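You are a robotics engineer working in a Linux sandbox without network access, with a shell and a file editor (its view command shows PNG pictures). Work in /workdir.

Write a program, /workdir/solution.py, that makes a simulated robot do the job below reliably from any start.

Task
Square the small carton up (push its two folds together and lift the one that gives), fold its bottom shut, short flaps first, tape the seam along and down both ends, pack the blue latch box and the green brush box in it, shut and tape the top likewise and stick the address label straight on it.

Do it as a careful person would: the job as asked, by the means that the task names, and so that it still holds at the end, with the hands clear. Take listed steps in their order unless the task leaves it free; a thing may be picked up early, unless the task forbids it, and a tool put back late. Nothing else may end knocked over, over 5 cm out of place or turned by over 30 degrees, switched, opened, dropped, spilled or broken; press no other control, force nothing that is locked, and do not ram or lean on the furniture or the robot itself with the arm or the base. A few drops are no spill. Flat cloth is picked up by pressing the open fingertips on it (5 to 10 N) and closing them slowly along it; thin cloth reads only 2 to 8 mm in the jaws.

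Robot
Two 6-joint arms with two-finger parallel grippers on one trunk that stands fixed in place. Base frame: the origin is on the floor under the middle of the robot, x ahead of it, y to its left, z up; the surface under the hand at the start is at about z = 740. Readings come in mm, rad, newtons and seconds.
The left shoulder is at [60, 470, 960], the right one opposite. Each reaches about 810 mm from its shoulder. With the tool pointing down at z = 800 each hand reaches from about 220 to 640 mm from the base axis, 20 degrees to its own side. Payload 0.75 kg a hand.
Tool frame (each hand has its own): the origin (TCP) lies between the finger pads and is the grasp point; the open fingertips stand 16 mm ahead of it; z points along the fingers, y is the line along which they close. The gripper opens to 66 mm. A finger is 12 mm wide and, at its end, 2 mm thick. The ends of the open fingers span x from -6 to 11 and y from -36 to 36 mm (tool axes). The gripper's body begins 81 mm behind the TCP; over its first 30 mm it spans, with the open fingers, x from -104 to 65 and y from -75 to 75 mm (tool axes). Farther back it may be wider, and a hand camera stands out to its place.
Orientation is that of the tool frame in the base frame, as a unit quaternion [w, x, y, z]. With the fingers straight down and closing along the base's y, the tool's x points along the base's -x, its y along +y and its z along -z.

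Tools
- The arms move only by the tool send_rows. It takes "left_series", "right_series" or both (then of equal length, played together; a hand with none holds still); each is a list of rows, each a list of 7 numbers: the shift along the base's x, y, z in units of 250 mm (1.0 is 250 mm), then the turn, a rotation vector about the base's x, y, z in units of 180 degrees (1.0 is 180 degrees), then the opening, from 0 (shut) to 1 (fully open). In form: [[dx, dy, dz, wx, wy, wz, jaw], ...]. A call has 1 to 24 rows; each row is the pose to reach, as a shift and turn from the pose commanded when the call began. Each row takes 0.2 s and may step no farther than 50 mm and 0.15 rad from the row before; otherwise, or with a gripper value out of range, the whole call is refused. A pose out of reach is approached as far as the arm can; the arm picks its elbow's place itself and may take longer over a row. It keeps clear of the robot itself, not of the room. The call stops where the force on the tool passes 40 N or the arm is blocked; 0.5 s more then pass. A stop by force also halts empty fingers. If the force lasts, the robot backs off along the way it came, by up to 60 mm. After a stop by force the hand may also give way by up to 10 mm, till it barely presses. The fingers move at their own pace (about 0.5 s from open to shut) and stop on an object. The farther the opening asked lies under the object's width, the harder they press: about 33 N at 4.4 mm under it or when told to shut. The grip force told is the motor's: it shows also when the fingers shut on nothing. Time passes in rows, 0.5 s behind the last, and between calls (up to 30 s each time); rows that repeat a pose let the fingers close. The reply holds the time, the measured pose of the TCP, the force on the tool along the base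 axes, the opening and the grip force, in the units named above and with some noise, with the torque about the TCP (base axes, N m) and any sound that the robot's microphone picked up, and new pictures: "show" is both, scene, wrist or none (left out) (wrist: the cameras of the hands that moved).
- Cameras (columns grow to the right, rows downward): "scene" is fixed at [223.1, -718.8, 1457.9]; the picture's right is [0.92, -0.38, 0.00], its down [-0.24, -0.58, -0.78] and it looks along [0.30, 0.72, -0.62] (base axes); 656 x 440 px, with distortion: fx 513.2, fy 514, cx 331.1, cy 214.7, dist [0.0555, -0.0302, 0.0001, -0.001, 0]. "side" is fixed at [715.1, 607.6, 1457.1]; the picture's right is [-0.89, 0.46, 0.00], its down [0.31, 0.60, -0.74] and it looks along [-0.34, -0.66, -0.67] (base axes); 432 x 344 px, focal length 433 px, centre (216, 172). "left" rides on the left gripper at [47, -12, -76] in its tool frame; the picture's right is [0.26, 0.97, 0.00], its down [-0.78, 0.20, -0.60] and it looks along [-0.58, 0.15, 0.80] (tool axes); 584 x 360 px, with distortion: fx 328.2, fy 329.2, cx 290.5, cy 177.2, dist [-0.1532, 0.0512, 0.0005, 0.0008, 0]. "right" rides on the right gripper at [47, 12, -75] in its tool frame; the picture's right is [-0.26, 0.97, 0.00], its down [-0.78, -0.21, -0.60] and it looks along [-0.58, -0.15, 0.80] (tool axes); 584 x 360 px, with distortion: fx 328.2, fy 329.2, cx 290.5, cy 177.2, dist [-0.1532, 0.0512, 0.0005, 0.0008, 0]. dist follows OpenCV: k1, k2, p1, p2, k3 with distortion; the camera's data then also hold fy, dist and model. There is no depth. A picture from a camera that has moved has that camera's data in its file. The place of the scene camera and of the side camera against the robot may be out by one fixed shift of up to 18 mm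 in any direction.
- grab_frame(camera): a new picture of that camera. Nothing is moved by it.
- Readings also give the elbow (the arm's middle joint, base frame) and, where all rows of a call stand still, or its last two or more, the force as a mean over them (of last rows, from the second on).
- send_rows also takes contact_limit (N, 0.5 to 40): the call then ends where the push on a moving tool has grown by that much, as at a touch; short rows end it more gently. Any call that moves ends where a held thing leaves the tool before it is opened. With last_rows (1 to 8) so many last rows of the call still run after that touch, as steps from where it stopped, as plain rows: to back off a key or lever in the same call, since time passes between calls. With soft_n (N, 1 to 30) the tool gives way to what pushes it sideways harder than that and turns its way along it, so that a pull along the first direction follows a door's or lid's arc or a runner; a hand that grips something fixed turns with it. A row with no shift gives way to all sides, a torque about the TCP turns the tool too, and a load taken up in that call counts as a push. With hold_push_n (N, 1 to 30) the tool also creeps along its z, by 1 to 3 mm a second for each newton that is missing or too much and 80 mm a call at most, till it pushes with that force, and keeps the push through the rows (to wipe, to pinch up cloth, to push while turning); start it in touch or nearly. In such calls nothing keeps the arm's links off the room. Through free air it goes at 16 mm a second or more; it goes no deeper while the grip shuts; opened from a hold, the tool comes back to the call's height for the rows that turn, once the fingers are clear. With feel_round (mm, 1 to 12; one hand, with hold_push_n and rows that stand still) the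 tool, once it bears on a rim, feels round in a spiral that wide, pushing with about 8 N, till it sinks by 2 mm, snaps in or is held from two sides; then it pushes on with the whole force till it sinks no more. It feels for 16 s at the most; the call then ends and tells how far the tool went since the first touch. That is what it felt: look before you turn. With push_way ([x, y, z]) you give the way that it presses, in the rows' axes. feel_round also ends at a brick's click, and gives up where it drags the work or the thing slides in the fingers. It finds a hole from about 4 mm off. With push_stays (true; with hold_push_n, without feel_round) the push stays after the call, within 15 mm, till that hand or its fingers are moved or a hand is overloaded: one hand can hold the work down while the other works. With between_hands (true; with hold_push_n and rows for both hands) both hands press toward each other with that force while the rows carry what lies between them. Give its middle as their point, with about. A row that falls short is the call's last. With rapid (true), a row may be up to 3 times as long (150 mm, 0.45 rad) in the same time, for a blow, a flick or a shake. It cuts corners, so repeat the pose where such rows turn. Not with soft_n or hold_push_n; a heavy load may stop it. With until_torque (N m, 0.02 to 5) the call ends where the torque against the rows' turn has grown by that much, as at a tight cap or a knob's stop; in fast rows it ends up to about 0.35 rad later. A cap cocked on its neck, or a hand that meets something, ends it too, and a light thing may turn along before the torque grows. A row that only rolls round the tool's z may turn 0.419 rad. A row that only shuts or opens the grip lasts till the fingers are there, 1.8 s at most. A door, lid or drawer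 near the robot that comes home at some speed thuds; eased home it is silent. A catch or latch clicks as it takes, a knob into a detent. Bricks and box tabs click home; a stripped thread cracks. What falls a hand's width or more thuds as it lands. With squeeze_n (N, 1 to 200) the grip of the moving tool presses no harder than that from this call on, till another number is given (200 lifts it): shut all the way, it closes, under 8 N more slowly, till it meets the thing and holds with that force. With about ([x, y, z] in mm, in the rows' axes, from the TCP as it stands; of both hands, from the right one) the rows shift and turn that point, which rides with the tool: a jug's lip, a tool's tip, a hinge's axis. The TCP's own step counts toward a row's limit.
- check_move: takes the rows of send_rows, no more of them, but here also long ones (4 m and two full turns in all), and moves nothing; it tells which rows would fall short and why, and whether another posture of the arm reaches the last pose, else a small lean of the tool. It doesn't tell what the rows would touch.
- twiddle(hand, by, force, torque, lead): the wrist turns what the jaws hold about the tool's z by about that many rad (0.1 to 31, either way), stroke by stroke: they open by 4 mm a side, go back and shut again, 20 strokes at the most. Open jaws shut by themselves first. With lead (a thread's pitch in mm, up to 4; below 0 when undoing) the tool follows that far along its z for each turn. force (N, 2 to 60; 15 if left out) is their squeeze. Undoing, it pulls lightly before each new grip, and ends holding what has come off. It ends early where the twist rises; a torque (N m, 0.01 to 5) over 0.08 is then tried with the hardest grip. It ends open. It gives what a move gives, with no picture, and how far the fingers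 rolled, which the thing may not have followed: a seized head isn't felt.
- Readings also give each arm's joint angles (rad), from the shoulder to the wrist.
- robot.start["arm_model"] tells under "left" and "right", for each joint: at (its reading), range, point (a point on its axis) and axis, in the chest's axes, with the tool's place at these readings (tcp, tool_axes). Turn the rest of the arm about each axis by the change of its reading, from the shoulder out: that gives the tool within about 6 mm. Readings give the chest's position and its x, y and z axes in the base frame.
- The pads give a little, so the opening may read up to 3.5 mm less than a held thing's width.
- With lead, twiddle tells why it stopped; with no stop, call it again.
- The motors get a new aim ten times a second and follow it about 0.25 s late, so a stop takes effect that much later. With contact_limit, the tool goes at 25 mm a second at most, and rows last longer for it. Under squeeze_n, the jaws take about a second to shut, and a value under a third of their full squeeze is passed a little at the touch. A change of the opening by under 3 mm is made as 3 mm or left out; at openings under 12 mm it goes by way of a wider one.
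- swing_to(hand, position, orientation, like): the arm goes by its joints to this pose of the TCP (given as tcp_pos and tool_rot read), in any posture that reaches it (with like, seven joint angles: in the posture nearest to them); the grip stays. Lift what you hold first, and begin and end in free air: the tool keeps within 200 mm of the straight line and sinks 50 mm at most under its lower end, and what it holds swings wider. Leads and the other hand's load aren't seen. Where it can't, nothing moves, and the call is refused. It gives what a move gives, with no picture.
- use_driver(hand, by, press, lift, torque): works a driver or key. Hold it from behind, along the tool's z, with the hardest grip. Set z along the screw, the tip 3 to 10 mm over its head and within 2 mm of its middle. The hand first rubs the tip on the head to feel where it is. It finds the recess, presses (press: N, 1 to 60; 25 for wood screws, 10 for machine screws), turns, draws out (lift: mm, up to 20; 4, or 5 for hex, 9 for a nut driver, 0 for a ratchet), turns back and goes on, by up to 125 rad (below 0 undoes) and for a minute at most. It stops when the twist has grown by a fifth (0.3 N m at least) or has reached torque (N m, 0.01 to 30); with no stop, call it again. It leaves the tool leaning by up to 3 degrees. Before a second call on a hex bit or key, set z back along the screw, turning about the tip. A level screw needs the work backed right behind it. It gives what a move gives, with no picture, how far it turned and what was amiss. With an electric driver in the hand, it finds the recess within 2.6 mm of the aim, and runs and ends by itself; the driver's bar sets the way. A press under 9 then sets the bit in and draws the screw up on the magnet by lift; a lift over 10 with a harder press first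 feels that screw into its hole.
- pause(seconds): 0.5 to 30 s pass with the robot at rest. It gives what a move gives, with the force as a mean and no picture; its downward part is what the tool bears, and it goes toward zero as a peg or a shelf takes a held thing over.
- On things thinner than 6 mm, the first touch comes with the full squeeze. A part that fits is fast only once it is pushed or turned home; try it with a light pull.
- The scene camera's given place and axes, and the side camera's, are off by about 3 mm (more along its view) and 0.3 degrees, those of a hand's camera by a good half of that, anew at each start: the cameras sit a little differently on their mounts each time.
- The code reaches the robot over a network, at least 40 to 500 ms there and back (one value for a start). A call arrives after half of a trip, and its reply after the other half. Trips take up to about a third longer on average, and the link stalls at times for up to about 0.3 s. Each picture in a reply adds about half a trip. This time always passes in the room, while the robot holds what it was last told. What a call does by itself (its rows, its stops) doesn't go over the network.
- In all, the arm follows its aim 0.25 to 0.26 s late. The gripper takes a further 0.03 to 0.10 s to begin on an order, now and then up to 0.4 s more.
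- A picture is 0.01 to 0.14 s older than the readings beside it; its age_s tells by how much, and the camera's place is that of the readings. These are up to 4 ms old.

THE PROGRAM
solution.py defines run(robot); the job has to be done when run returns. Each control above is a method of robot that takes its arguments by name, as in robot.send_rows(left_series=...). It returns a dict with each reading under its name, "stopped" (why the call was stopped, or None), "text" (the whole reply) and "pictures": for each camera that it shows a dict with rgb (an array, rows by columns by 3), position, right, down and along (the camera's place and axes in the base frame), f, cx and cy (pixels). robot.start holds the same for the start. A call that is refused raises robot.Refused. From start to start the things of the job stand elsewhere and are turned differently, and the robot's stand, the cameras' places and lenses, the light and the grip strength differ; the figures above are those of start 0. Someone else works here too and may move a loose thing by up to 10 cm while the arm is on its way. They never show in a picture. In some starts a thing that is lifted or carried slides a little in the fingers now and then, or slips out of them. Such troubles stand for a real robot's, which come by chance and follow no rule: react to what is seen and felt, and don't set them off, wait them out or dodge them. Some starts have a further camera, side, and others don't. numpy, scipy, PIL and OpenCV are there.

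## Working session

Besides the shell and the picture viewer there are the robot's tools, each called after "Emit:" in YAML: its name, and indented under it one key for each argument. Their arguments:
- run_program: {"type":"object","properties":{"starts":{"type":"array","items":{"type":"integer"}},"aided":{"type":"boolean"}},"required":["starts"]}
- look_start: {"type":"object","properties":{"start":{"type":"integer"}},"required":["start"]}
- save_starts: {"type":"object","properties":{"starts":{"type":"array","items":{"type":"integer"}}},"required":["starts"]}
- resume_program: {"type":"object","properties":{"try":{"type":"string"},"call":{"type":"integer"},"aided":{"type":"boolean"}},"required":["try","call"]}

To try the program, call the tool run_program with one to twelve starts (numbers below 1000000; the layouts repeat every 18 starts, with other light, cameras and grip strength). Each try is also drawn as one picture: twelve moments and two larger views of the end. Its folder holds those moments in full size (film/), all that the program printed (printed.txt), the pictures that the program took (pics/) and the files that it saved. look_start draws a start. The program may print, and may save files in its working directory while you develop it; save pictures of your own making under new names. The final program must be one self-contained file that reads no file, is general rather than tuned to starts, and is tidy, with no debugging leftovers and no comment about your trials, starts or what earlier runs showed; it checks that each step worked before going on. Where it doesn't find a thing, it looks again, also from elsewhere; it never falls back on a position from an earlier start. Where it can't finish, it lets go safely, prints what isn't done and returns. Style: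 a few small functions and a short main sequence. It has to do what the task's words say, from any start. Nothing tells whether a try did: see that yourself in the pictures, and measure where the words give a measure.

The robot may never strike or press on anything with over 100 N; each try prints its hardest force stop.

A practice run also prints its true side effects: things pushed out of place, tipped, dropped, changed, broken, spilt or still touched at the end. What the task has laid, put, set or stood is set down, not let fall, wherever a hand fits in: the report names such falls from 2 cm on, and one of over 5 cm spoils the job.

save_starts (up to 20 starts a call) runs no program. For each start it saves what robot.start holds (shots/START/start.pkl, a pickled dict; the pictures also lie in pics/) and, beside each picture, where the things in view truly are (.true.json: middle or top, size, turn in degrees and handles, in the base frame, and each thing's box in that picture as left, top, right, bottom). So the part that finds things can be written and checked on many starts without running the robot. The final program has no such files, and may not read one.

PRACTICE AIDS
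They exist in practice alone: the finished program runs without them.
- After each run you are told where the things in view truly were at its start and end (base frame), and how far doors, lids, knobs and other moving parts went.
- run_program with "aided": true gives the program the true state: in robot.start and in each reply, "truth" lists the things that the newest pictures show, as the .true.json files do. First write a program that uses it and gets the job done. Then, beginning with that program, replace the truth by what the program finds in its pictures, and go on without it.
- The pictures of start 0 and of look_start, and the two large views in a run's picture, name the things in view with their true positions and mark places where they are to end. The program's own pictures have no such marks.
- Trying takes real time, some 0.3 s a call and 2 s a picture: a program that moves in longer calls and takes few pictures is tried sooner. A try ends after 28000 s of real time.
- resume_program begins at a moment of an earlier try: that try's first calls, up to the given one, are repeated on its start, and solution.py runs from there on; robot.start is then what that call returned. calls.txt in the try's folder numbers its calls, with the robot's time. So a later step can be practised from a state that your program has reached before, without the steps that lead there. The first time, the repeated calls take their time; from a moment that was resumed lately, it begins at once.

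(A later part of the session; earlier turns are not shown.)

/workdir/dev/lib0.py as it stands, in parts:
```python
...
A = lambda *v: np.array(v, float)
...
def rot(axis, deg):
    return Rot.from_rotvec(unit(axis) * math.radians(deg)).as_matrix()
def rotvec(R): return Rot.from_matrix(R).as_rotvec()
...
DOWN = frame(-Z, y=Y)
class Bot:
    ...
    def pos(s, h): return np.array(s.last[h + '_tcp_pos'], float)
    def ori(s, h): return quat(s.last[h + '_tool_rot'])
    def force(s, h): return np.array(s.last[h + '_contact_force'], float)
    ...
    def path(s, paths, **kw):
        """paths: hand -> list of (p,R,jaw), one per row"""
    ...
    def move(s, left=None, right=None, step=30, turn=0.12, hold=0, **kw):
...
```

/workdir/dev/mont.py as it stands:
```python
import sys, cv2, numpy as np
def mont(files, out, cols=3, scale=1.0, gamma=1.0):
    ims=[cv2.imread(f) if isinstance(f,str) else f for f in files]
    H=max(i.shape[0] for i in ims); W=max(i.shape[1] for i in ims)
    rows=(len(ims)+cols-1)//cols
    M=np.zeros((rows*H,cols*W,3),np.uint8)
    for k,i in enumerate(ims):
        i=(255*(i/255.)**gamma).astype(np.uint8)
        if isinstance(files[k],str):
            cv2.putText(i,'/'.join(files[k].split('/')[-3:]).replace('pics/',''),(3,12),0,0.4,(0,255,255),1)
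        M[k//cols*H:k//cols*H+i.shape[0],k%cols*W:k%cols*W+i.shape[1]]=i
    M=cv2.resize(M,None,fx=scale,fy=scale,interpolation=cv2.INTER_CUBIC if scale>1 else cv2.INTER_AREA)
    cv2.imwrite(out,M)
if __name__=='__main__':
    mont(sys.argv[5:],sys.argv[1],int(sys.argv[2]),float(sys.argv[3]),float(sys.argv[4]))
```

```bash
cd /workdir; F=($(ls runs/004_start13/pics/*.png | grep -v 000_)); echo ${#F[@]}; python3 dev/mont.py tmp/a.png 3 1.1 0.7 ${F[@]:2:6} ${F[@]:12:4};  python3 - ${F[@]:8:4} <<'E'
import sys,cv2
sys.path.insert(0,'dev')
from mont import mont
mont([cv2.rotate(cv2.imread(f),cv2.ROTATE_180) for f in sys.argv[1:]],'tmp/b.png',2,1.6,1.0)
E
```

```text
16
```

View /workdir/tmp/a.png

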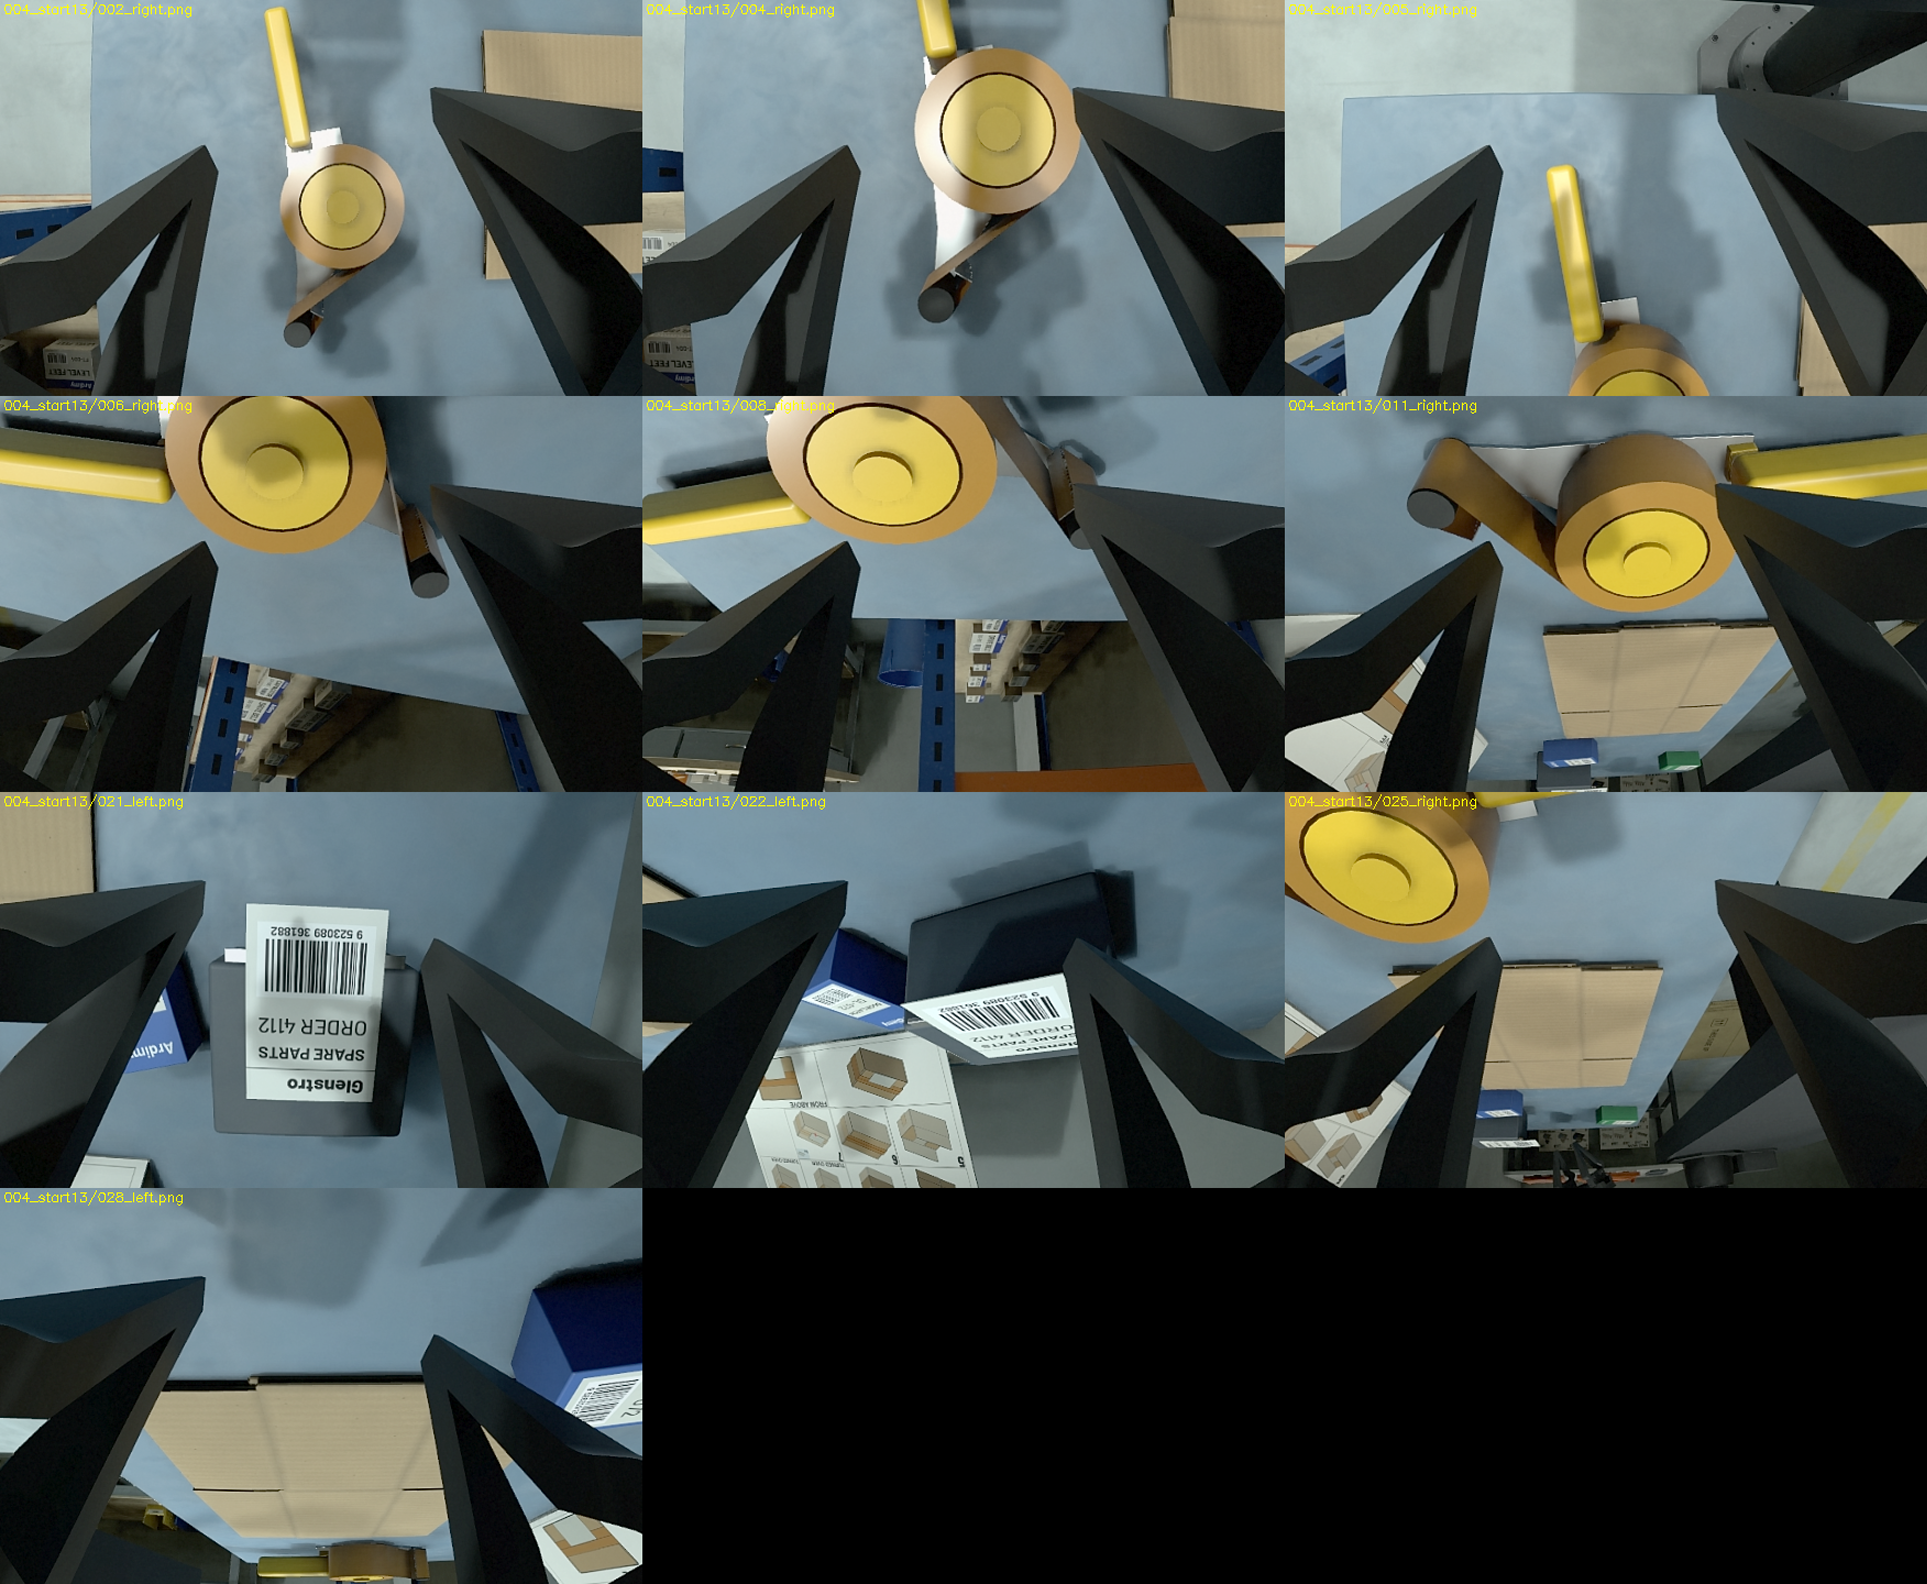

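View /workdir/tmp/b.png

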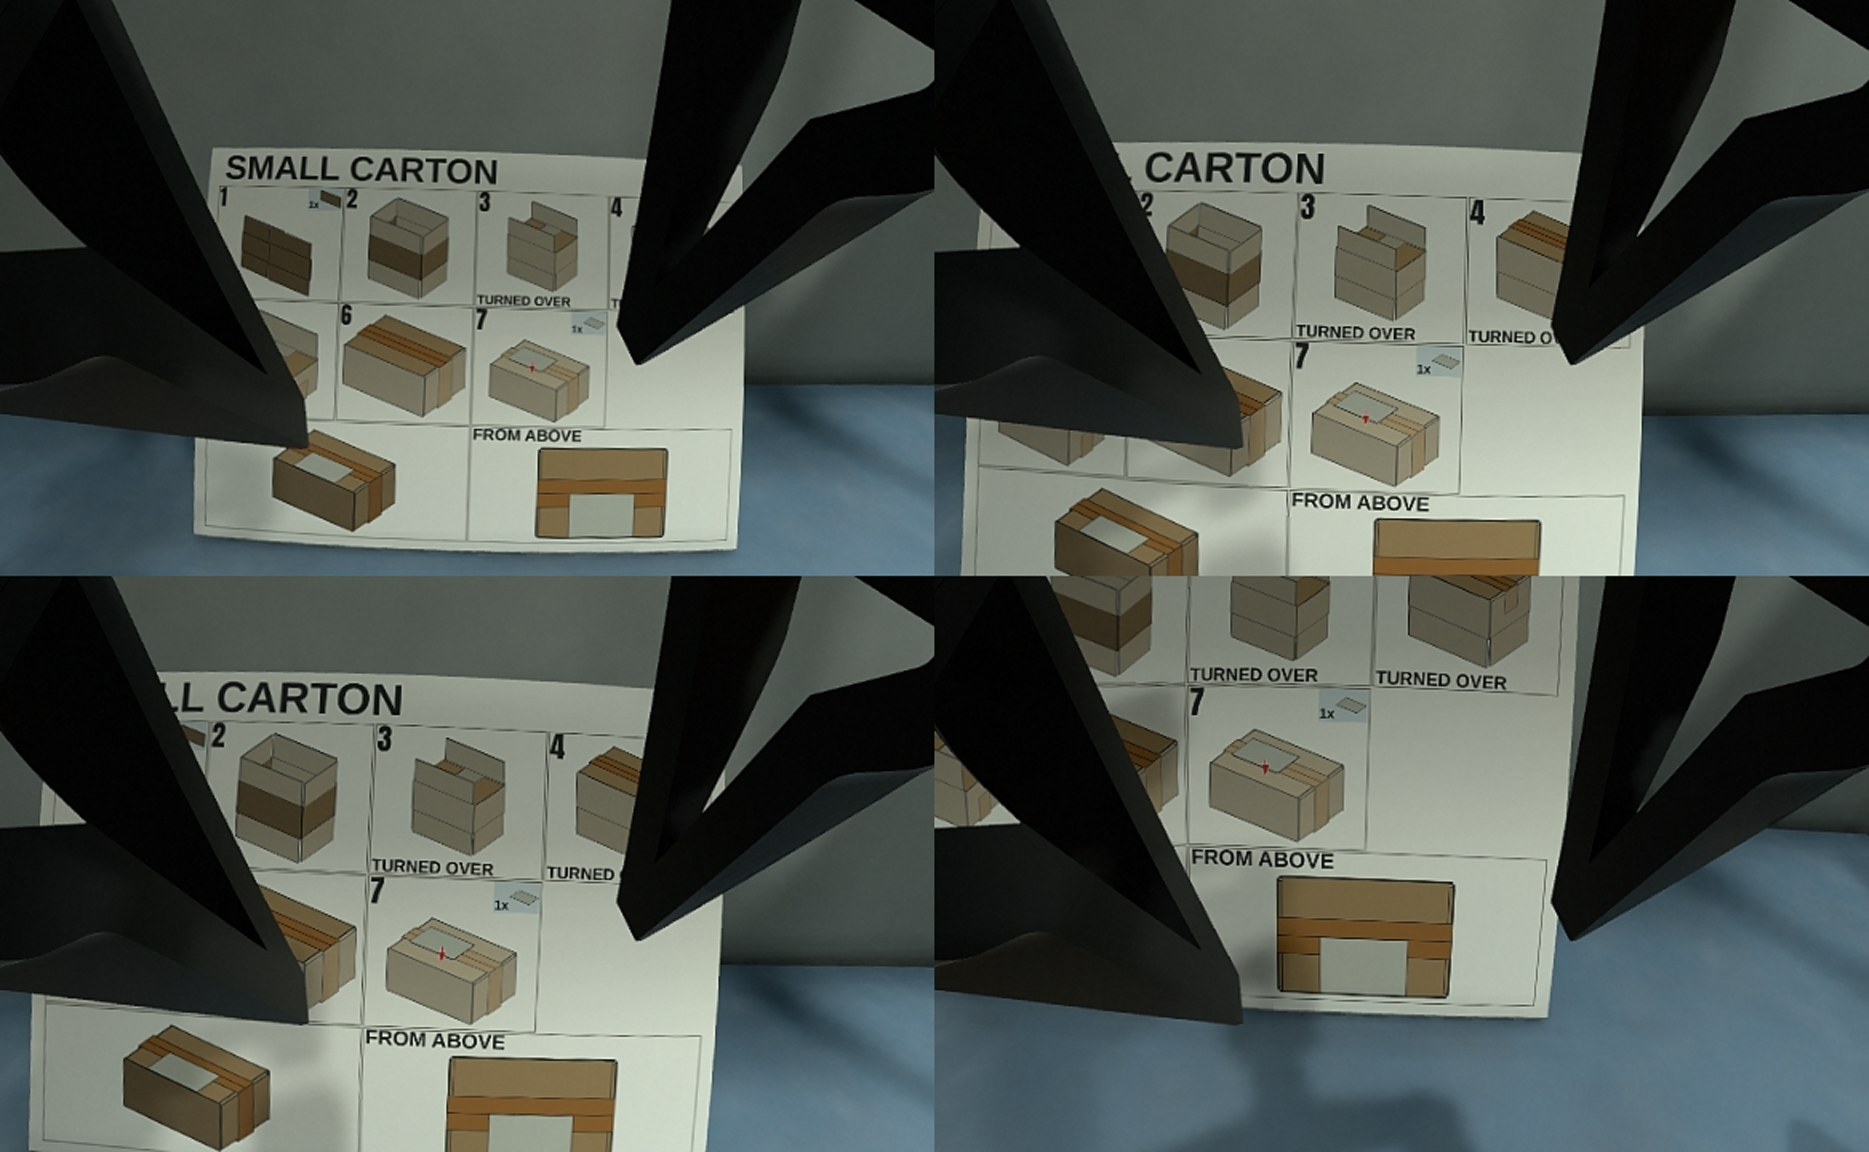

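```bash
cd /workdir; cat > dev/vis.py <<'E'
import json, numpy as np, cv2
def load(png):
    c=json.load(open(png[:-4]+'.json')); c={k:(np.array(v,float) if isinstance(v,list) else v) for k,v in c.items()}
    c['rgb']=cv2.imread(png)[:,:,::-1].copy(); return c
def proj(c,P):
    P=np.asarray(P,float); d=P-c['position']; z=d@c['along']; x=d@c['right']/z; y=d@c['down']/z
    k=c.get('dist',np.zeros(5)); r=x*x+y*y; g=1+k[0]*r+k[1]*r*r+k[4]*r**3
    u=x*g+2*k[2]*x*y+k[3]*(r+2*x*x); v=y*g+k[2]*(r+2*y*y)+2*k[3]*x*y
    return np.stack([c['f']*u+c['cx'],c.get('fy',c['f'])*v+c['cy']],-1)
def ray(c,uv):
    K=np.array([[c['f'],0,c['cx']],[0,c.get('fy',c['f']),c['cy']],[0,0,1]])
    n=cv2.undistortPointsIter(np.asarray(uv,float).reshape(-1,1,2),K,np.asarray(c.get('dist',np.zeros(5)),float),None,None,(3,30,1e-6)).reshape(-1,2)
    return n[:,:1]*c['right']+n[:,1:]*c['down']+c['along']
def onz(c,uv,z):
    d=ray(c,uv); return c['position']+d*((z-c['position'][2])/d[:,2:])
def ortho(c,o,ex,ey,w,h,s=1):
    u,v=np.meshgrid(np.arange(w*s)/s,np.arange(h*s)/s)
    P=np.asarray(o,float)+u[...,None]*np.asarray(ex,float)+v[...,None]*np.asarray(ey,float)
    m=proj(c,P).astype(np.float32)
    return cv2.remap(c['rgb'][:,:,::-1],m[...,0],m[...,1],cv2.INTER_CUBIC)
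E
python3 - <<'E'
import sys; sys.path.insert(0,'dev')
from vis import *; from mont import mont
d='runs/004_start13/pics/'
def crop(f,x,y,w,h,s):
    return cv2.resize(cv2.imread(d+f)[y:y+h,x:x+w],None,fx=s,fy=s,interpolation=cv2.INTER_CUBIC)
mont([crop('004_right.png',230,180,120,120,4),crop('006_right.png',320,70,120,120,4),crop('008_right.png',320,20,120,120,4),crop('011_right.png',100,25,120,120,4)],'tmp/a.png',4,1,0.6)
ims=[]
for f,z in (('002_right.png',795),('004_right.png',795),('002_right.png',743)):
    c=load(d+f); print(c['position'])
    im=ortho(c,[290,-390,z],[1,0,0],[0,-1,0],340,170,2)
    for k in range(0,680,40): cv2.line(im,(k,0),(k,5),(0,0,255))
    ims.append(im)
mont(ims,'tmp/b.png',3,0.95,0.8)
cv2.imwrite('tmp/a.png',np.vstack([cv2.imread('tmp/a.png'),cv2.imread('tmp/b.png')[:,:1920]]))
E
```

```text
[ 468.9 -479.6 1100.6]
[ 524.2 -485.  1021.6]
[ 468.9 -479.6 1100.6]
```

View /workdir/tmp/a.png

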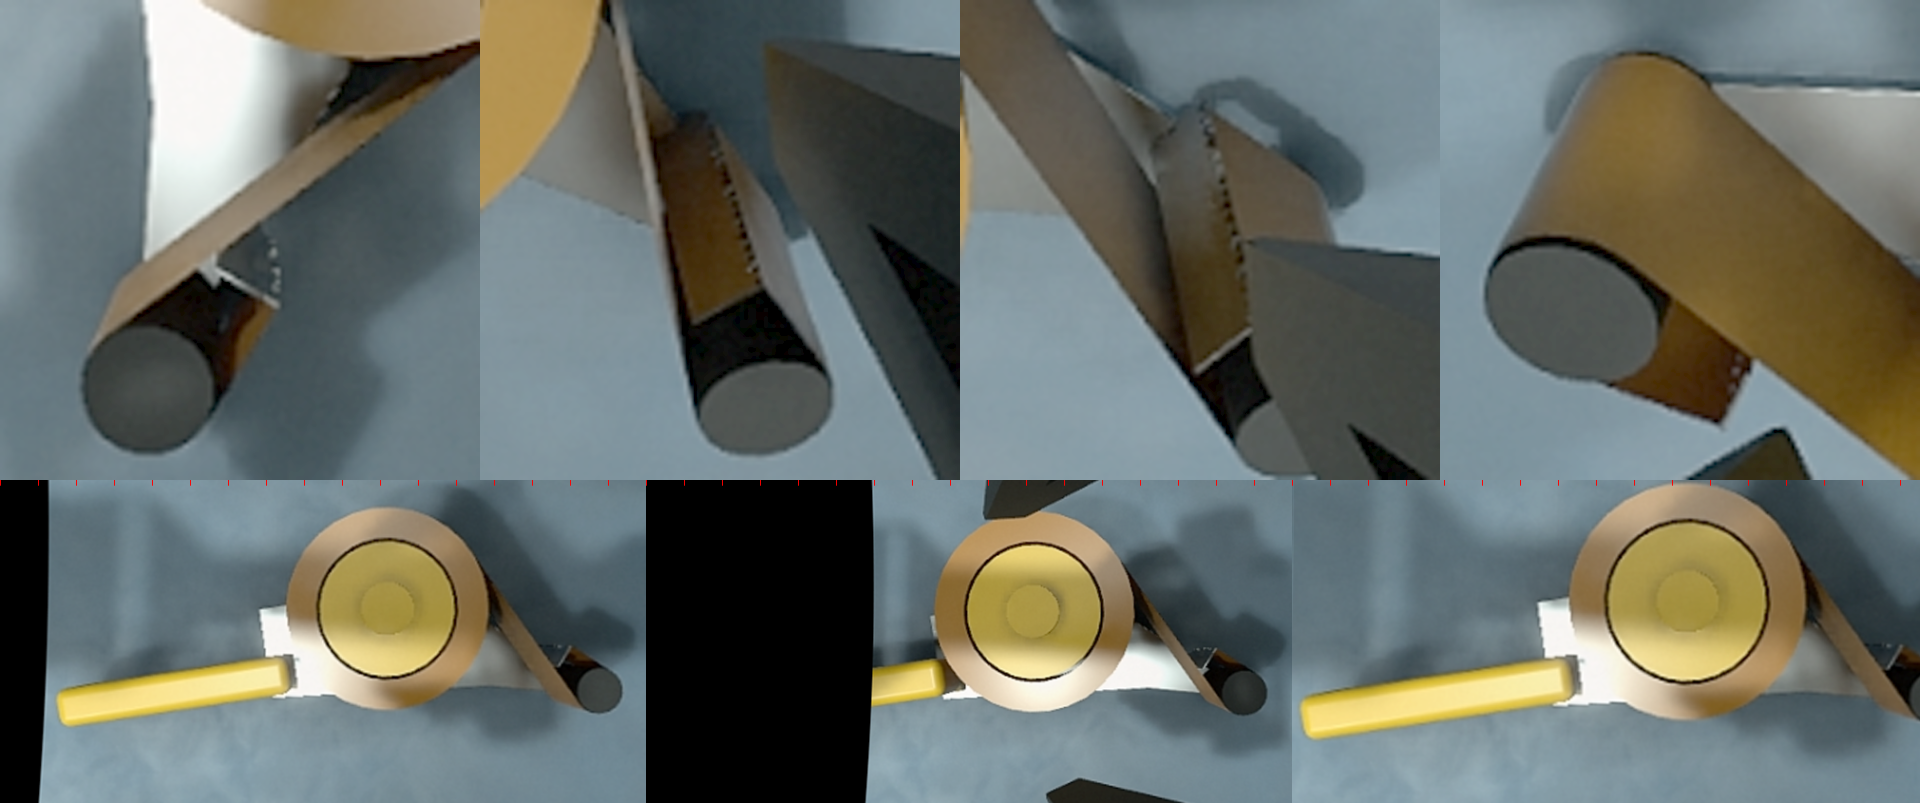

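```bash
cd /workdir; cat >> dev/lib0.py <<'E'
LOG = open('log.txt', 'w')
def log(*a): print(*a, file=LOG, flush=True)
def say(b, tag='', hands=('left', 'right')):
    for h in hands:
        log(tag, 't=%.1f' % b.last['time_s'], h[0], b.pos(h), 'err', b.pos(h) - b.p[h], 'rerr', np.degrees(rotvec(b.ori(h) @ b.R[h].T)), 'F', b.force(h), 'gap', b.last[h + '_finger_gap'], b.last['stopped'] or '')
    for l in b.last['text'].split('\n'):
        if 'sound' in l or 'heard' in l: log('   ', l)
TR = {}
def state(b, tag=''):
    T = {t['name']: t for t in b.last.get('truth', [])}
    TR.update(T)
    s = ''
    for n, t in sorted(T.items()):
        if n.startswith('small carton ') and 'now' in t:
            s += ' %s=%d' % (''.join(w[0] for w in n.split()[2:]), t['now'])
    c = T.get('small carton')
    if c: s += ' C=%s yaw %s tilt %s' % (c['centre'], c['yaw'], c['tilt'])
    log(tag, 'STATE', s)
    return T
def tilt(heading, a, roll=0):
    """tool pointing down, leaned by a toward the heading (deg)"""
    return rot(Z, heading) @ rot(Y, -a) @ DOWN @ rot(Z, roll)
E
cat > dev/e1.py <<'E'
def run(robot):
    b = Bot(robot)
    RL, RR = tilt(-90, 45), tilt(90, 45)
    tip = lambda p, R: np.array(p, float) - 16 * R[:, 2]
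    b.move(left=(tip([430, 80, 900], RL), RL, 1), right=(tip([445, -340, 900], RR), RR, 1))
    b.move(left=(tip([430, 75, 770], RL), RL, 1), right=(tip([445, -335, 770], RR), RR, 1), hold=2); say(b, 'above')
    for h in ('left', 'right'):
        for k in range(12):
            b.move(**{h: (b.p[h] - 3 * Z,)}, hold=1); say(b, 'down', [h])
            if b.force(h)[2] > 10: break
    b.move(left=(b.p['left'] + 3 * Z,), right=(b.p['right'] + 3 * Z,), hold=1, show='both'); say(b, 'on'); state(b)
    for k in range(6):
        b.move(left=(b.p['left'] - 3.5 * Y,), right=(b.p['right'] + 3.5 * Y,), hold=1); say(b, 'push'); state(b)
    b.move(hold=1, left=(None,), right=(None,), show='both')
    p0 = b.p['right'].copy()
    for a in (5, 10, 20, 30, 45, 60, 75):
        p = p0 + A(0, 150 * (1 - math.cos(math.radians(a))), 150 * math.sin(math.radians(a)))
        b.move(right=(p,), step=8, hold=1, **({'show': 'scene'} if a in (20, 75) else {})); say(b, 'lift %d' % a); state(b)
E
cat dev/lib0.py dev/e1.py > solution.py
```

```text
(no output)
```

Emit:
run_program:
  starts: [13]
  aided: true

```text
start 13: the program ran to its end; ended at 56 s after 36 calls; force stops 0; side effects: none; picture: runs/005_start13/film.png
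truly, at the start (base frame, mm): small carton middle [445.0, -55.0, 742.0], turned -90.0 degrees; blue latch box middle [562.0, 100.0, 760.0], turned -76.0 degrees; small carton inside top [400.0, -55.0, 818.0], turned -90.0 degrees; green brush box middle [321.0, 248.0, 756.0], turned -106.0 degrees; address label middle [550.0, 220.0, 815.0], turned -90.0 degrees; label feeder middle [576.0, 220.0, 777.0], turned -90.0 degrees; small carton back bottom flap middle [356.0, -205.0, 751.0], turned to 0.0 degrees (shut 90.0, open 0.0); small carton front bottom flap middle [356.0, -55.0, 742.0], turned to 0.0 degrees (shut 90.0, open 0.0); small carton left bottom flap middle [360.0, -20.0, 748.0], turned to 0.0 degrees (shut 90.0, open 0.0); small carton left wall middle [445.0, -20.0, 748.0], turned to 2.0 degrees (shut 90.0, open 0.0); small carton back wall middle [445.0, -205.0, 751.0], turned to 178.0 degrees (shut 90.0, open 0.0); small carton left top flap middle [530.0, -20.0, 748.0], turned to 0.0 degrees (shut 90.0, open 0.0); small carton back top flap middle [534.0, -205.0, 751.0], turned to 0.0 degrees (shut 90.0, open 0.0); small carton front top flap middle [534.0, -55.0, 742.0], turned to 0.0 degrees (shut 90.0, open 0.0)
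truly, at the end (base frame, mm): small carton middle [447.0, -46.0, 742.0], turned -91.0 degrees; blue latch box middle [562.0, 100.0, 760.0], turned -76.0 degrees; small carton inside top [403.0, -45.0, 819.0], turned -91.0 degrees; green brush box middle [321.0, 248.0, 756.0], turned -106.0 degrees; address label middle [550.0, 220.0, 815.0], turned -90.0 degrees; small carton left wall middle [448.0, -11.0, 748.0], turned to 2.0 degrees (shut 90.0, open 0.0); small carton left bottom flap middle [363.0, -10.0, 748.0], turned to 0.3 degrees (shut 90.0, open 0.0); small carton left top flap middle [532.0, -12.0, 748.0], turned to 0.1 degrees (shut 90.0, open 0.0); small carton front bottom flap middle [358.0, -45.0, 742.0], turned to -0.0 degrees (shut 90.0, open 0.0); small carton back wall middle [445.0, -196.0, 751.0], turned to 178.0 degrees (shut 90.0, open 0.0); small carton front top flap middle [536.0, -47.0, 742.0], turned to -0.0 degrees (shut 90.0, open 0.0); small carton back top flap middle [534.0, -197.0, 751.0], turned to 0.3 degrees (shut 90.0, open 0.0); small carton back bottom flap middle [356.0, -195.0, 751.0], turned to 0.4 degrees (shut 90.0, open 0.0); yellow tape gun middle [459.0, -476.0, 769.0], turned 10.0 degrees; label feeder middle [576.0, 220.0, 777.0], turned -90.0 degrees; carton leaflet middle [814.0, -130.0, 873.0], turned -90.0 degrees
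truly, parts that move: small carton back bottom flap turns from 90 (shut) to 0 (open) degrees: 0 at the start, 0 to 0.4 on the way, 0.4 at the end; small carton front bottom flap turns from 90 (shut) to 0 (open) degrees: 0 at the start, -0.2 to 0 on the way, -0 at the end; small carton left bottom flap turns from 90 (shut) to 0 (open) degrees: 0 at the start, 0 to 0.3 on the way, 0.3 at the end; small carton left wall turns from 90 (shut) to 0 (open) degrees: 2 at the start, 2 to 2.1 on the way, 2 at the end; small carton back wall turns from 90 (shut) to 0 (open) degrees: 178 at the start, 178 to 178 on the way, 178 at the end; small carton left top flap turns from 90 (shut) to 0 (open) degrees: 0 at the start, 0 to 0.1 on the way, 0.1 at the end; small carton back top flap turns from 90 (shut) to 0 (open) degrees: 0 at the start, 0 to 0.3 on the way, 0.3 at the end; small carton front top flap turns from 90 (shut) to 0 (open) degrees: 0 at the start, -0.1 to 0 on the way, -0 at the end
STOPPED stopped in row 4 (right hand): the arm was blocked (hand on something outside); the commanded pose is now the measured one
```

```bash
cd /workdir; ls runs/005_start13; cat runs/005_start13/log.txt | cut -c1-170; python3 dev/mont.py tmp/a.png 3 1 0.7 $(ls runs/005_start13/pics/*.png | grep -v 000_ | tail -6)
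```

```text
calls.txt
film
film.png
log.txt
pics
printed.txt
solution.py
above t=6.1 l [429.6  88.7 785.9] err [-0.4  2.4  4.6] rerr [-0.4  1.  -0.4] F [0.  0.2 2.8] gap 66.0 
above t=6.1 r [ 444.3 -348.3  789.4] err [-0.7 -2.   8.1] rerr [0.9 1.1 0.5] F [ 0.2 -0.8  2.4] gap 66.0 
down t=7.4 l [428.7  89.  782.7] err [-1.3  2.7  4.4] rerr [-0.3  1.2 -0.6] F [-1.9  0.6  2.6] gap 66.0 
down t=8.8 l [428.6  88.9 779.6] err [-1.4  2.6  4.3] rerr [-0.3  1.3 -0.5] F [-1.5  1.9  2.6] gap 66.0 
down t=10.1 l [427.9  89.2 775.7] err [-2.1  2.9  3.4] rerr [-0.3  1.4 -0.5] F [-2.2  2.7  2.5] gap 66.0 
down t=11.4 l [427.8  89.1 772.9] err [-2.2  2.8  3.6] rerr [-0.2  1.3 -0.5] F [-1.4  1.9  2.7] gap 66.0 
down t=12.7 l [427.5  89.2 770. ] err [-2.5  2.9  3.7] rerr [-0.3  1.4 -0.5] F [-2.4  1.2  3. ] gap 66.0 
down t=13.9 l [427.3  89.2 767.1] err [-2.7  2.9  3.8] rerr [-0.3  1.3 -0.5] F [-2.3  2.1  2.9] gap 66.0 
down t=15.3 l [427.1  89.3 765.9] err [-2.9  3.   5.6] rerr [-0.3  1.4 -0.5] F [-6.6  5.7  6.8] gap 66.0 
down t=16.6 l [427.4  89.1 765.9] err [-2.6  2.8  8.6] rerr [-0.4  1.3 -0.6] F [-8.6 10.7 12.9] gap 66.0 
down t=17.9 r [ 443.3 -347.6  786.1] err [-1.7 -1.3  7.8] rerr [0.8 1.2 0.6] F [-0.6 -0.2  3.1] gap 66.0 
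down t=19.2 r [ 443.2 -347.4  783.7] err [-1.8 -1.1  8.4] rerr [0.8 1.2 0.6] F [-1.  -1.2  2.8] gap 66.0 
down t=20.5 r [ 442.6 -347.4  780.1] err [-2.4 -1.1  7.8] rerr [1.  1.1 0.6] F [-1.9 -0.2  2.9] gap 66.0 
down t=21.8 r [ 441.8 -347.3  775.9] err [-3.2 -1.   6.6] rerr [0.9 1.3 0.6] F [-2.3 -0.7  2.6] gap 66.0 
down t=23.2 r [ 441.7 -347.2  773.2] err [-3.3 -0.9  6.9] rerr [0.9 1.3 0.6] F [-2.4  0.6  3.6] gap 66.0 
down t=24.6 r [ 440.9 -347.2  770. ] err [-4.1 -0.9  6.7] rerr [0.9 1.5 0.7] F [-3.2 -1.1  3.5] gap 66.0 
down t=25.9 r [ 440.8 -346.9  766.8] err [-4.2 -0.6  6.5] rerr [0.9 1.4 0.6] F [-4.4 -0.7  4. ] gap 66.0 
down t=27.3 r [ 440.8 -346.9  764.7] err [-4.2 -0.6  7.4] rerr [0.9 1.4 0.6] F [-4.4  0.3  1.9] gap 66.0 
down t=28.6 r [ 440.2 -346.9  761.3] err [-4.8 -0.6  7. ] rerr [1.  1.5 0.6] F [-5.6  0.7  3.6] gap 66.0 
down t=29.9 r [ 439.9 -346.8  759.3] err [-5.1 -0.5  8. ] rerr [1.  1.4 0.8] F [-5.8 -2.1  7.1] gap 65.7 
down t=31.3 r [ 440.4 -346.9  758.9] err [-4.6 -0.6 10.6] rerr [1.  0.9 1.1] F [-10.7  -4.1  12.9] gap 65.0 
on t=32.5 l [428.   88.6 765.7] err [-2.   2.3  5.4] rerr [-0.5  1.5 -0.4] F [-5.   7.1  8.3] gap 66.0 
on t=32.5 r [ 440.3 -347.   758.9] err [-4.7 -0.7  7.6] rerr [1.  1.1 1.2] F [-7.5 -2.  10.1] gap 65.0 
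 STATE  bbf=0 btf=0 bw=178 fbf=0 lbf=0 ltf=0 lw=2 rbf=0 rtf=0 rw=2 C=[445.0, -55.0, 742.0] yaw -90.0 tilt 0
push t=34.4 l [428.4  88.3 765.7] err [-1.6  5.5  5.4] rerr [-0.4  1.4 -0.4] F [-8.9 10.3 10.3] gap 66.0 
push t=34.4 r [ 440.5 -347.   758.9] err [-4.5 -4.2  7.6] rerr [1.  1.2 1. ] F [-8.6 -6.8 12.6] gap 64.7 
 STATE  bbf=0 btf=0 bw=178 fbf=0 lbf=0 ltf=0 lw=2 rbf=0 rtf=0 rw=2 C=[445.0, -55.0, 742.0] yaw -90.0 tilt 0
push t=35.8 l [429.8  86.3 765.7] err [-0.2  7.   5.4] rerr [-0.4  1.3 -0.4] F [-7.1 11.1 10.5] gap 66.0 
push t=35.8 r [ 440.9 -346.5  759.1] err [-4.1 -7.2  7.8] rerr [1.1 1.3 0.8] F [ -9.5 -10.1  13.3] gap 64.4 
 STATE  bbf=0 btf=0 bw=178 fbf=0 lbf=0 ltf=0 lw=2 rbf=0 rtf=0 rw=2 C=[445.0, -55.0, 742.0] yaw -90.0 tilt 0
push t=37.0 l [430.8  82.9 765.9] err [0.8 7.1 5.6] rerr [-0.4  1.1 -0.3] F [-7.  10.3  9.1] gap 66.0 
push t=37.0 r [ 441.8 -345.7  759.2] err [-3.2 -9.9  7.9] rerr [1.1 1.4 0.5] F [-10.6 -13.3  16. ] gap 64.4 
 STATE  bbf=0 btf=0 bw=178 fbf=0 lbf=0 ltf=0 lw=2 rbf=0 rtf=0 rw=2 C=[445.0, -55.0, 742.0] yaw -90.0 tilt 0
push t=38.4 l [431.2  80.6 766. ] err [1.2 8.3 5.7] rerr [-0.3  1.1 -0.2] F [-6.2 10.9 10.6] gap 66.0 
push t=38.4 r [ 443.6 -343.6  759. ] err [ -1.4 -11.3   7.7] rerr [ 1.   1.1 -0.2] F [ -7.4 -14.4  14.9] gap 64.7 
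 STATE  bbf=0 btf=0 bw=178 fbf=0 lbf=0 ltf=0 lw=2 rbf=0 rtf=0 rw=2 C=[445.0, -55.0, 742.0] yaw -90.0 tilt 0
push t=39.8 l [431.7  77.1 766. ] err [1.7 8.3 5.7] rerr [-0.3  1.2 -0.1] F [-6.8 12.5 11.9] gap 66.0 
push t=39.8 r [ 445.4 -339.5  759.2] err [  0.4 -10.7   7.9] rerr [ 0.9  1.  -0.6] F [ -5.9 -15.5  17.2] gap 65.7 
 STATE  bbf=0 btf=0 bw=178 fbf=0 lbf=0 ltf=0 lw=2 rbf=0 rtf=0 rw=2 C=[445.0, -55.0, 742.0] yaw -90.0 tilt 0
push t=41.1 l [431.9  73.9 766.1] err [1.9 8.6 5.8] rerr [-0.3  1.1 -0. ] F [-5.7 10.6  9.2] gap 66.0 
push t=41.1 r [ 443.6 -329.   759.1] err [-1.4 -3.7  7.8] rerr [0.9 1.  0.3] F [-3.2 -0.8  4.9] gap 66.0 
 STATE  bbf=0 btf=0 bw=178 fbf=0 lbf=0 ltf=0 lw=2 rbf=0 rtf=0 rw=2 C=[444.0, -51.0, 742.0] yaw -89.0 tilt 0
lift 5 t=44.4 l [432.4  73.3 765.9] err [2.4 8.  5.6] rerr [-0.3  1.2  0. ] F [-5.3 11.6  9.5] gap 66.0 
lift 5 t=44.4 r [ 441.3 -327.1  759.9] err [-3.7 -2.4 -4.5] rerr [0.8 2.2 0.3] F [ 4.2 -1.9 -2.4] gap 66.0 
 STATE  bbf=0 btf=0 bw=178 fbf=0 lbf=0 ltf=0 lw=2 rbf=0 rtf=0 rw=2 C=[443.0, -49.0, 742.0] yaw -89.0 tilt 0
lift 10 t=45.9 l [432.5  73.  765.9] err [2.5 7.7 5.6] rerr [-0.3  1.2  0. ] F [-5.3  9.6  7.8] gap 66.0 
lift 10 t=45.9 r [ 440.9 -326.9  769.7] err [-4.1 -3.9 -7.7] rerr [ 0.6  2.6 -0. ] F [ 6.9 -1.9 -5.6] gap 66.0 
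 STATE  bbf=0 btf=0 bw=178 fbf=0 lbf=0 ltf=0 lw=2 rbf=0 rtf=0 rw=2 C=[443.0, -50.0, 744.0] yaw -89.0 tilt 1
lift 20 t=47.8 l [432.6  72.9 765.8] err [2.6 7.6 5.5] rerr [-0.3  1.2  0.1] F [-5.7 11.3  9.1] gap 66.0 
lift 20 t=47.8 r [ 442.9 -324.3  794.9] err [-2.1 -8.  -7.7] rerr [ 0.4  2.8 -0.6] F [ 5.7 -4.4 -5.1] gap 66.0 
 STATE  bbf=0 btf=0 bw=178 fbf=0 lbf=0 ltf=0 lw=2 rbf=0 rtf=0 rw=2 C=[444.0, -50.0, 752.0] yaw -89.0 tilt 5
lift 30 t=49.9 l [432.8  73.  765.7] err [2.8 7.7 5.4] rerr [-0.3  1.4  0.2] F [-6.3 12.  10.6] gap 66.0 
lift 30 t=49.9 r [ 445.4 -320.   817.9] err [  0.4 -14.8  -8.4] rerr [-0.1  2.7 -1.4] F [  4.2 -11.2  -2.6] gap 66.0 
 STATE  bbf=0 btf=0 bw=178 fbf=0 ftf=0 lbf=0 ltf=0 lw=2 rbf=0 rtf=0 rw=2 C=[444.0, -49.0, 758.0] yaw -89.0 tilt 9
lift 45 t=52.1 l [435.7  75.3 765.7] err [ 5.7 10.   5.4] rerr [-0.3  1.6  1. ] F [-5.4 15.8 11.7] gap 65.3 
lift 45 t=52.1 r [ 449.6 -309.1  849.3] err [  4.6 -27.7  -8.1] rerr [-0.8  2.6 -2.9] F [ -1.3 -22.8   0.9] gap 66.0 
 STATE  bbf=0 btf=0 bw=178 fbf=0 ftf=0 lbf=0 ltf=0 lw=2 rbf=0 rtf=0 rw=2 C=[444.0, -44.0, 767.0] yaw -90.0 tilt 14
lift 60 t=54.2 l [437.2  77.  765.9] err [ 7.2 11.7  5.6] rerr [-0.3  1.5  1.2] F [-4.9 17.  14.1] gap 65.3 
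lift 60 t=54.2 r [ 459.2 -299.7  872.2] err [ 14.2 -49.4  -9. ] rerr [-1.1  1.3 -3.6] F [ -1.1 -32.3   3.2] gap 66.0 
 STATE  bbf=0 btf=0 bw=178 fbf=0 ftf=0 lbf=0 ltf=0 lw=2 rbf=0 rtf=0 rw=2 C=[443.0, -41.0, 773.0] yaw -91.0 tilt 17
lift 75 t=55.8 l [440.   79.1 765.9] err [10.  13.8  5.6] rerr [-0.2  1.4  1.4] F [ 0.4  0.3 -0.6] gap 66.0 stopped in row 4 (right hand): the arm was blocked (hand on so
lift 75 t=55.8 r [ 466.1 -296.8  878.6] err [0. 0. 0.] rerr [0. 0. 0.] F [3.3 1.2 0.1] gap 66.0 stopped in row 4 (right hand): the arm was blocked (hand on something outs
 STATE  bbf=0 btf=0 bw=178 fbf=0 ftf=0 lbf=0 ltf=0 lw=2 rbf=0 rtf=0 rw=2 C=[447.0, -45.0, 744.0] yaw -91.0 tilt 0
```

View /workdir/tmp/a.png

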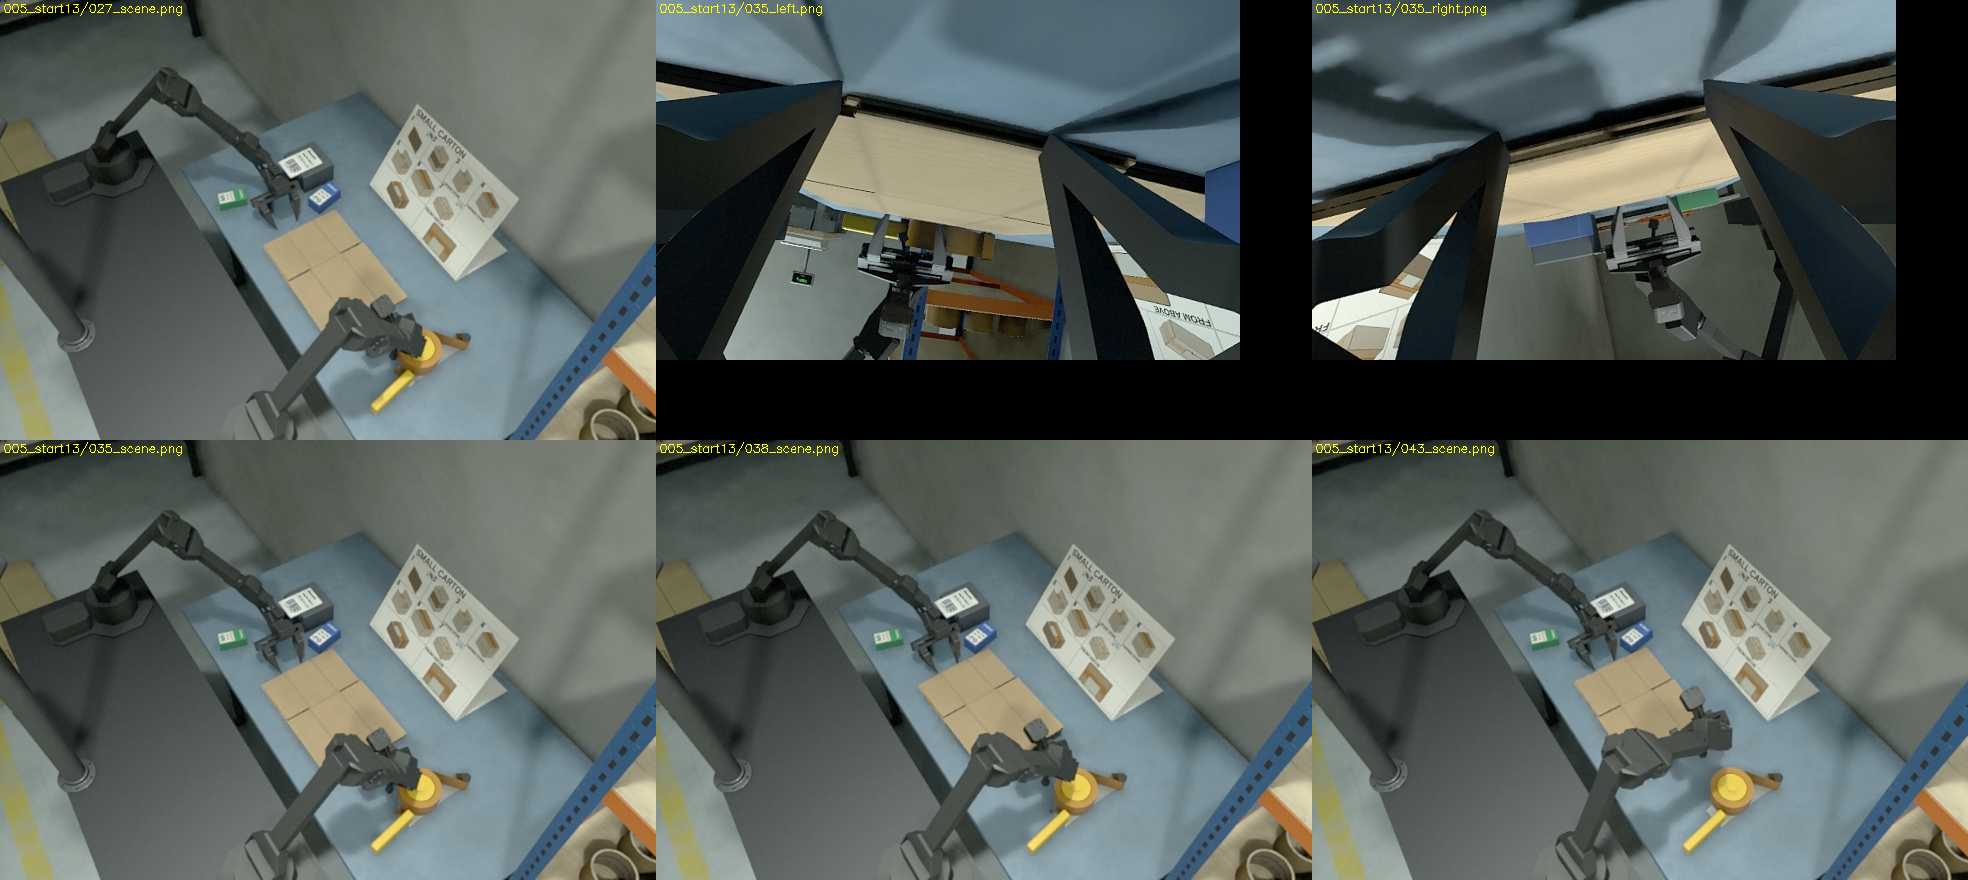

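```bash
cd /workdir; cat > dev/e1.py <<'E'
def extra(b):
    log('   TEXT', [l for l in b.last['text'].split('\n') if not l.startswith(('left_', 'right_', 'chest', 'time_s'))], [k for k in b.last if not k.startswith(('left_', 'right_', 'chest', 'time_s'))])
def run(robot):
    b = Bot(robot)
    RL, RR = tilt(-90, 45), tilt(90, 0)
    tip = lambda p, R: np.array(p, float) - 16 * R[:, 2]
    b.move(left=(tip([430, 80, 900], RL), RL, 1), right=(tip([445, -340, 900], RR), RR, 1))
    b.move(left=(tip([440, 62, 770], RL), RL, 1), right=(tip([445, -335, 765], RR), RR, 1), hold=2); say(b, 'above')
    b.move(left=(None,), hold=12, hold_push_n=6, push_way=[0, 0, -1]); say(b, 'push'); extra(b)
    b.move(left=(None,), hold=2); say(b, 'after')
    b.move(right=(b.p['right'] - 40 * Z,), step=5, contact_limit=5); say(b, 'touch'); extra(b)
    b.move(right=(b.p['right'] + 8 * Z,), hold=2); say(b, 'up'); 
    for k in range(8):
        b.move(right=(b.p['right'] + 7 * Y,), hold=1); say(b, 'push'); state(b)
    b.move(hold=1, left=(None,), right=(None,), show='wrist')
    p0 = b.p['right'].copy()
    for a in (3, 6, 10, 20, 30, 45, 60, 75):
        p = p0 + A(0, 150 * (1 - math.cos(math.radians(a))), 150 * math.sin(math.radians(a)))
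        if not b.move(right=(p,), step=8, hold=1, **({'show': 'scene'} if a in (20, 75) else {})): break
        say(b, 'lift %d' % a); state(b)
E
cat dev/lib0.py dev/e1.py > solution.py
```

```text
(no output)
```

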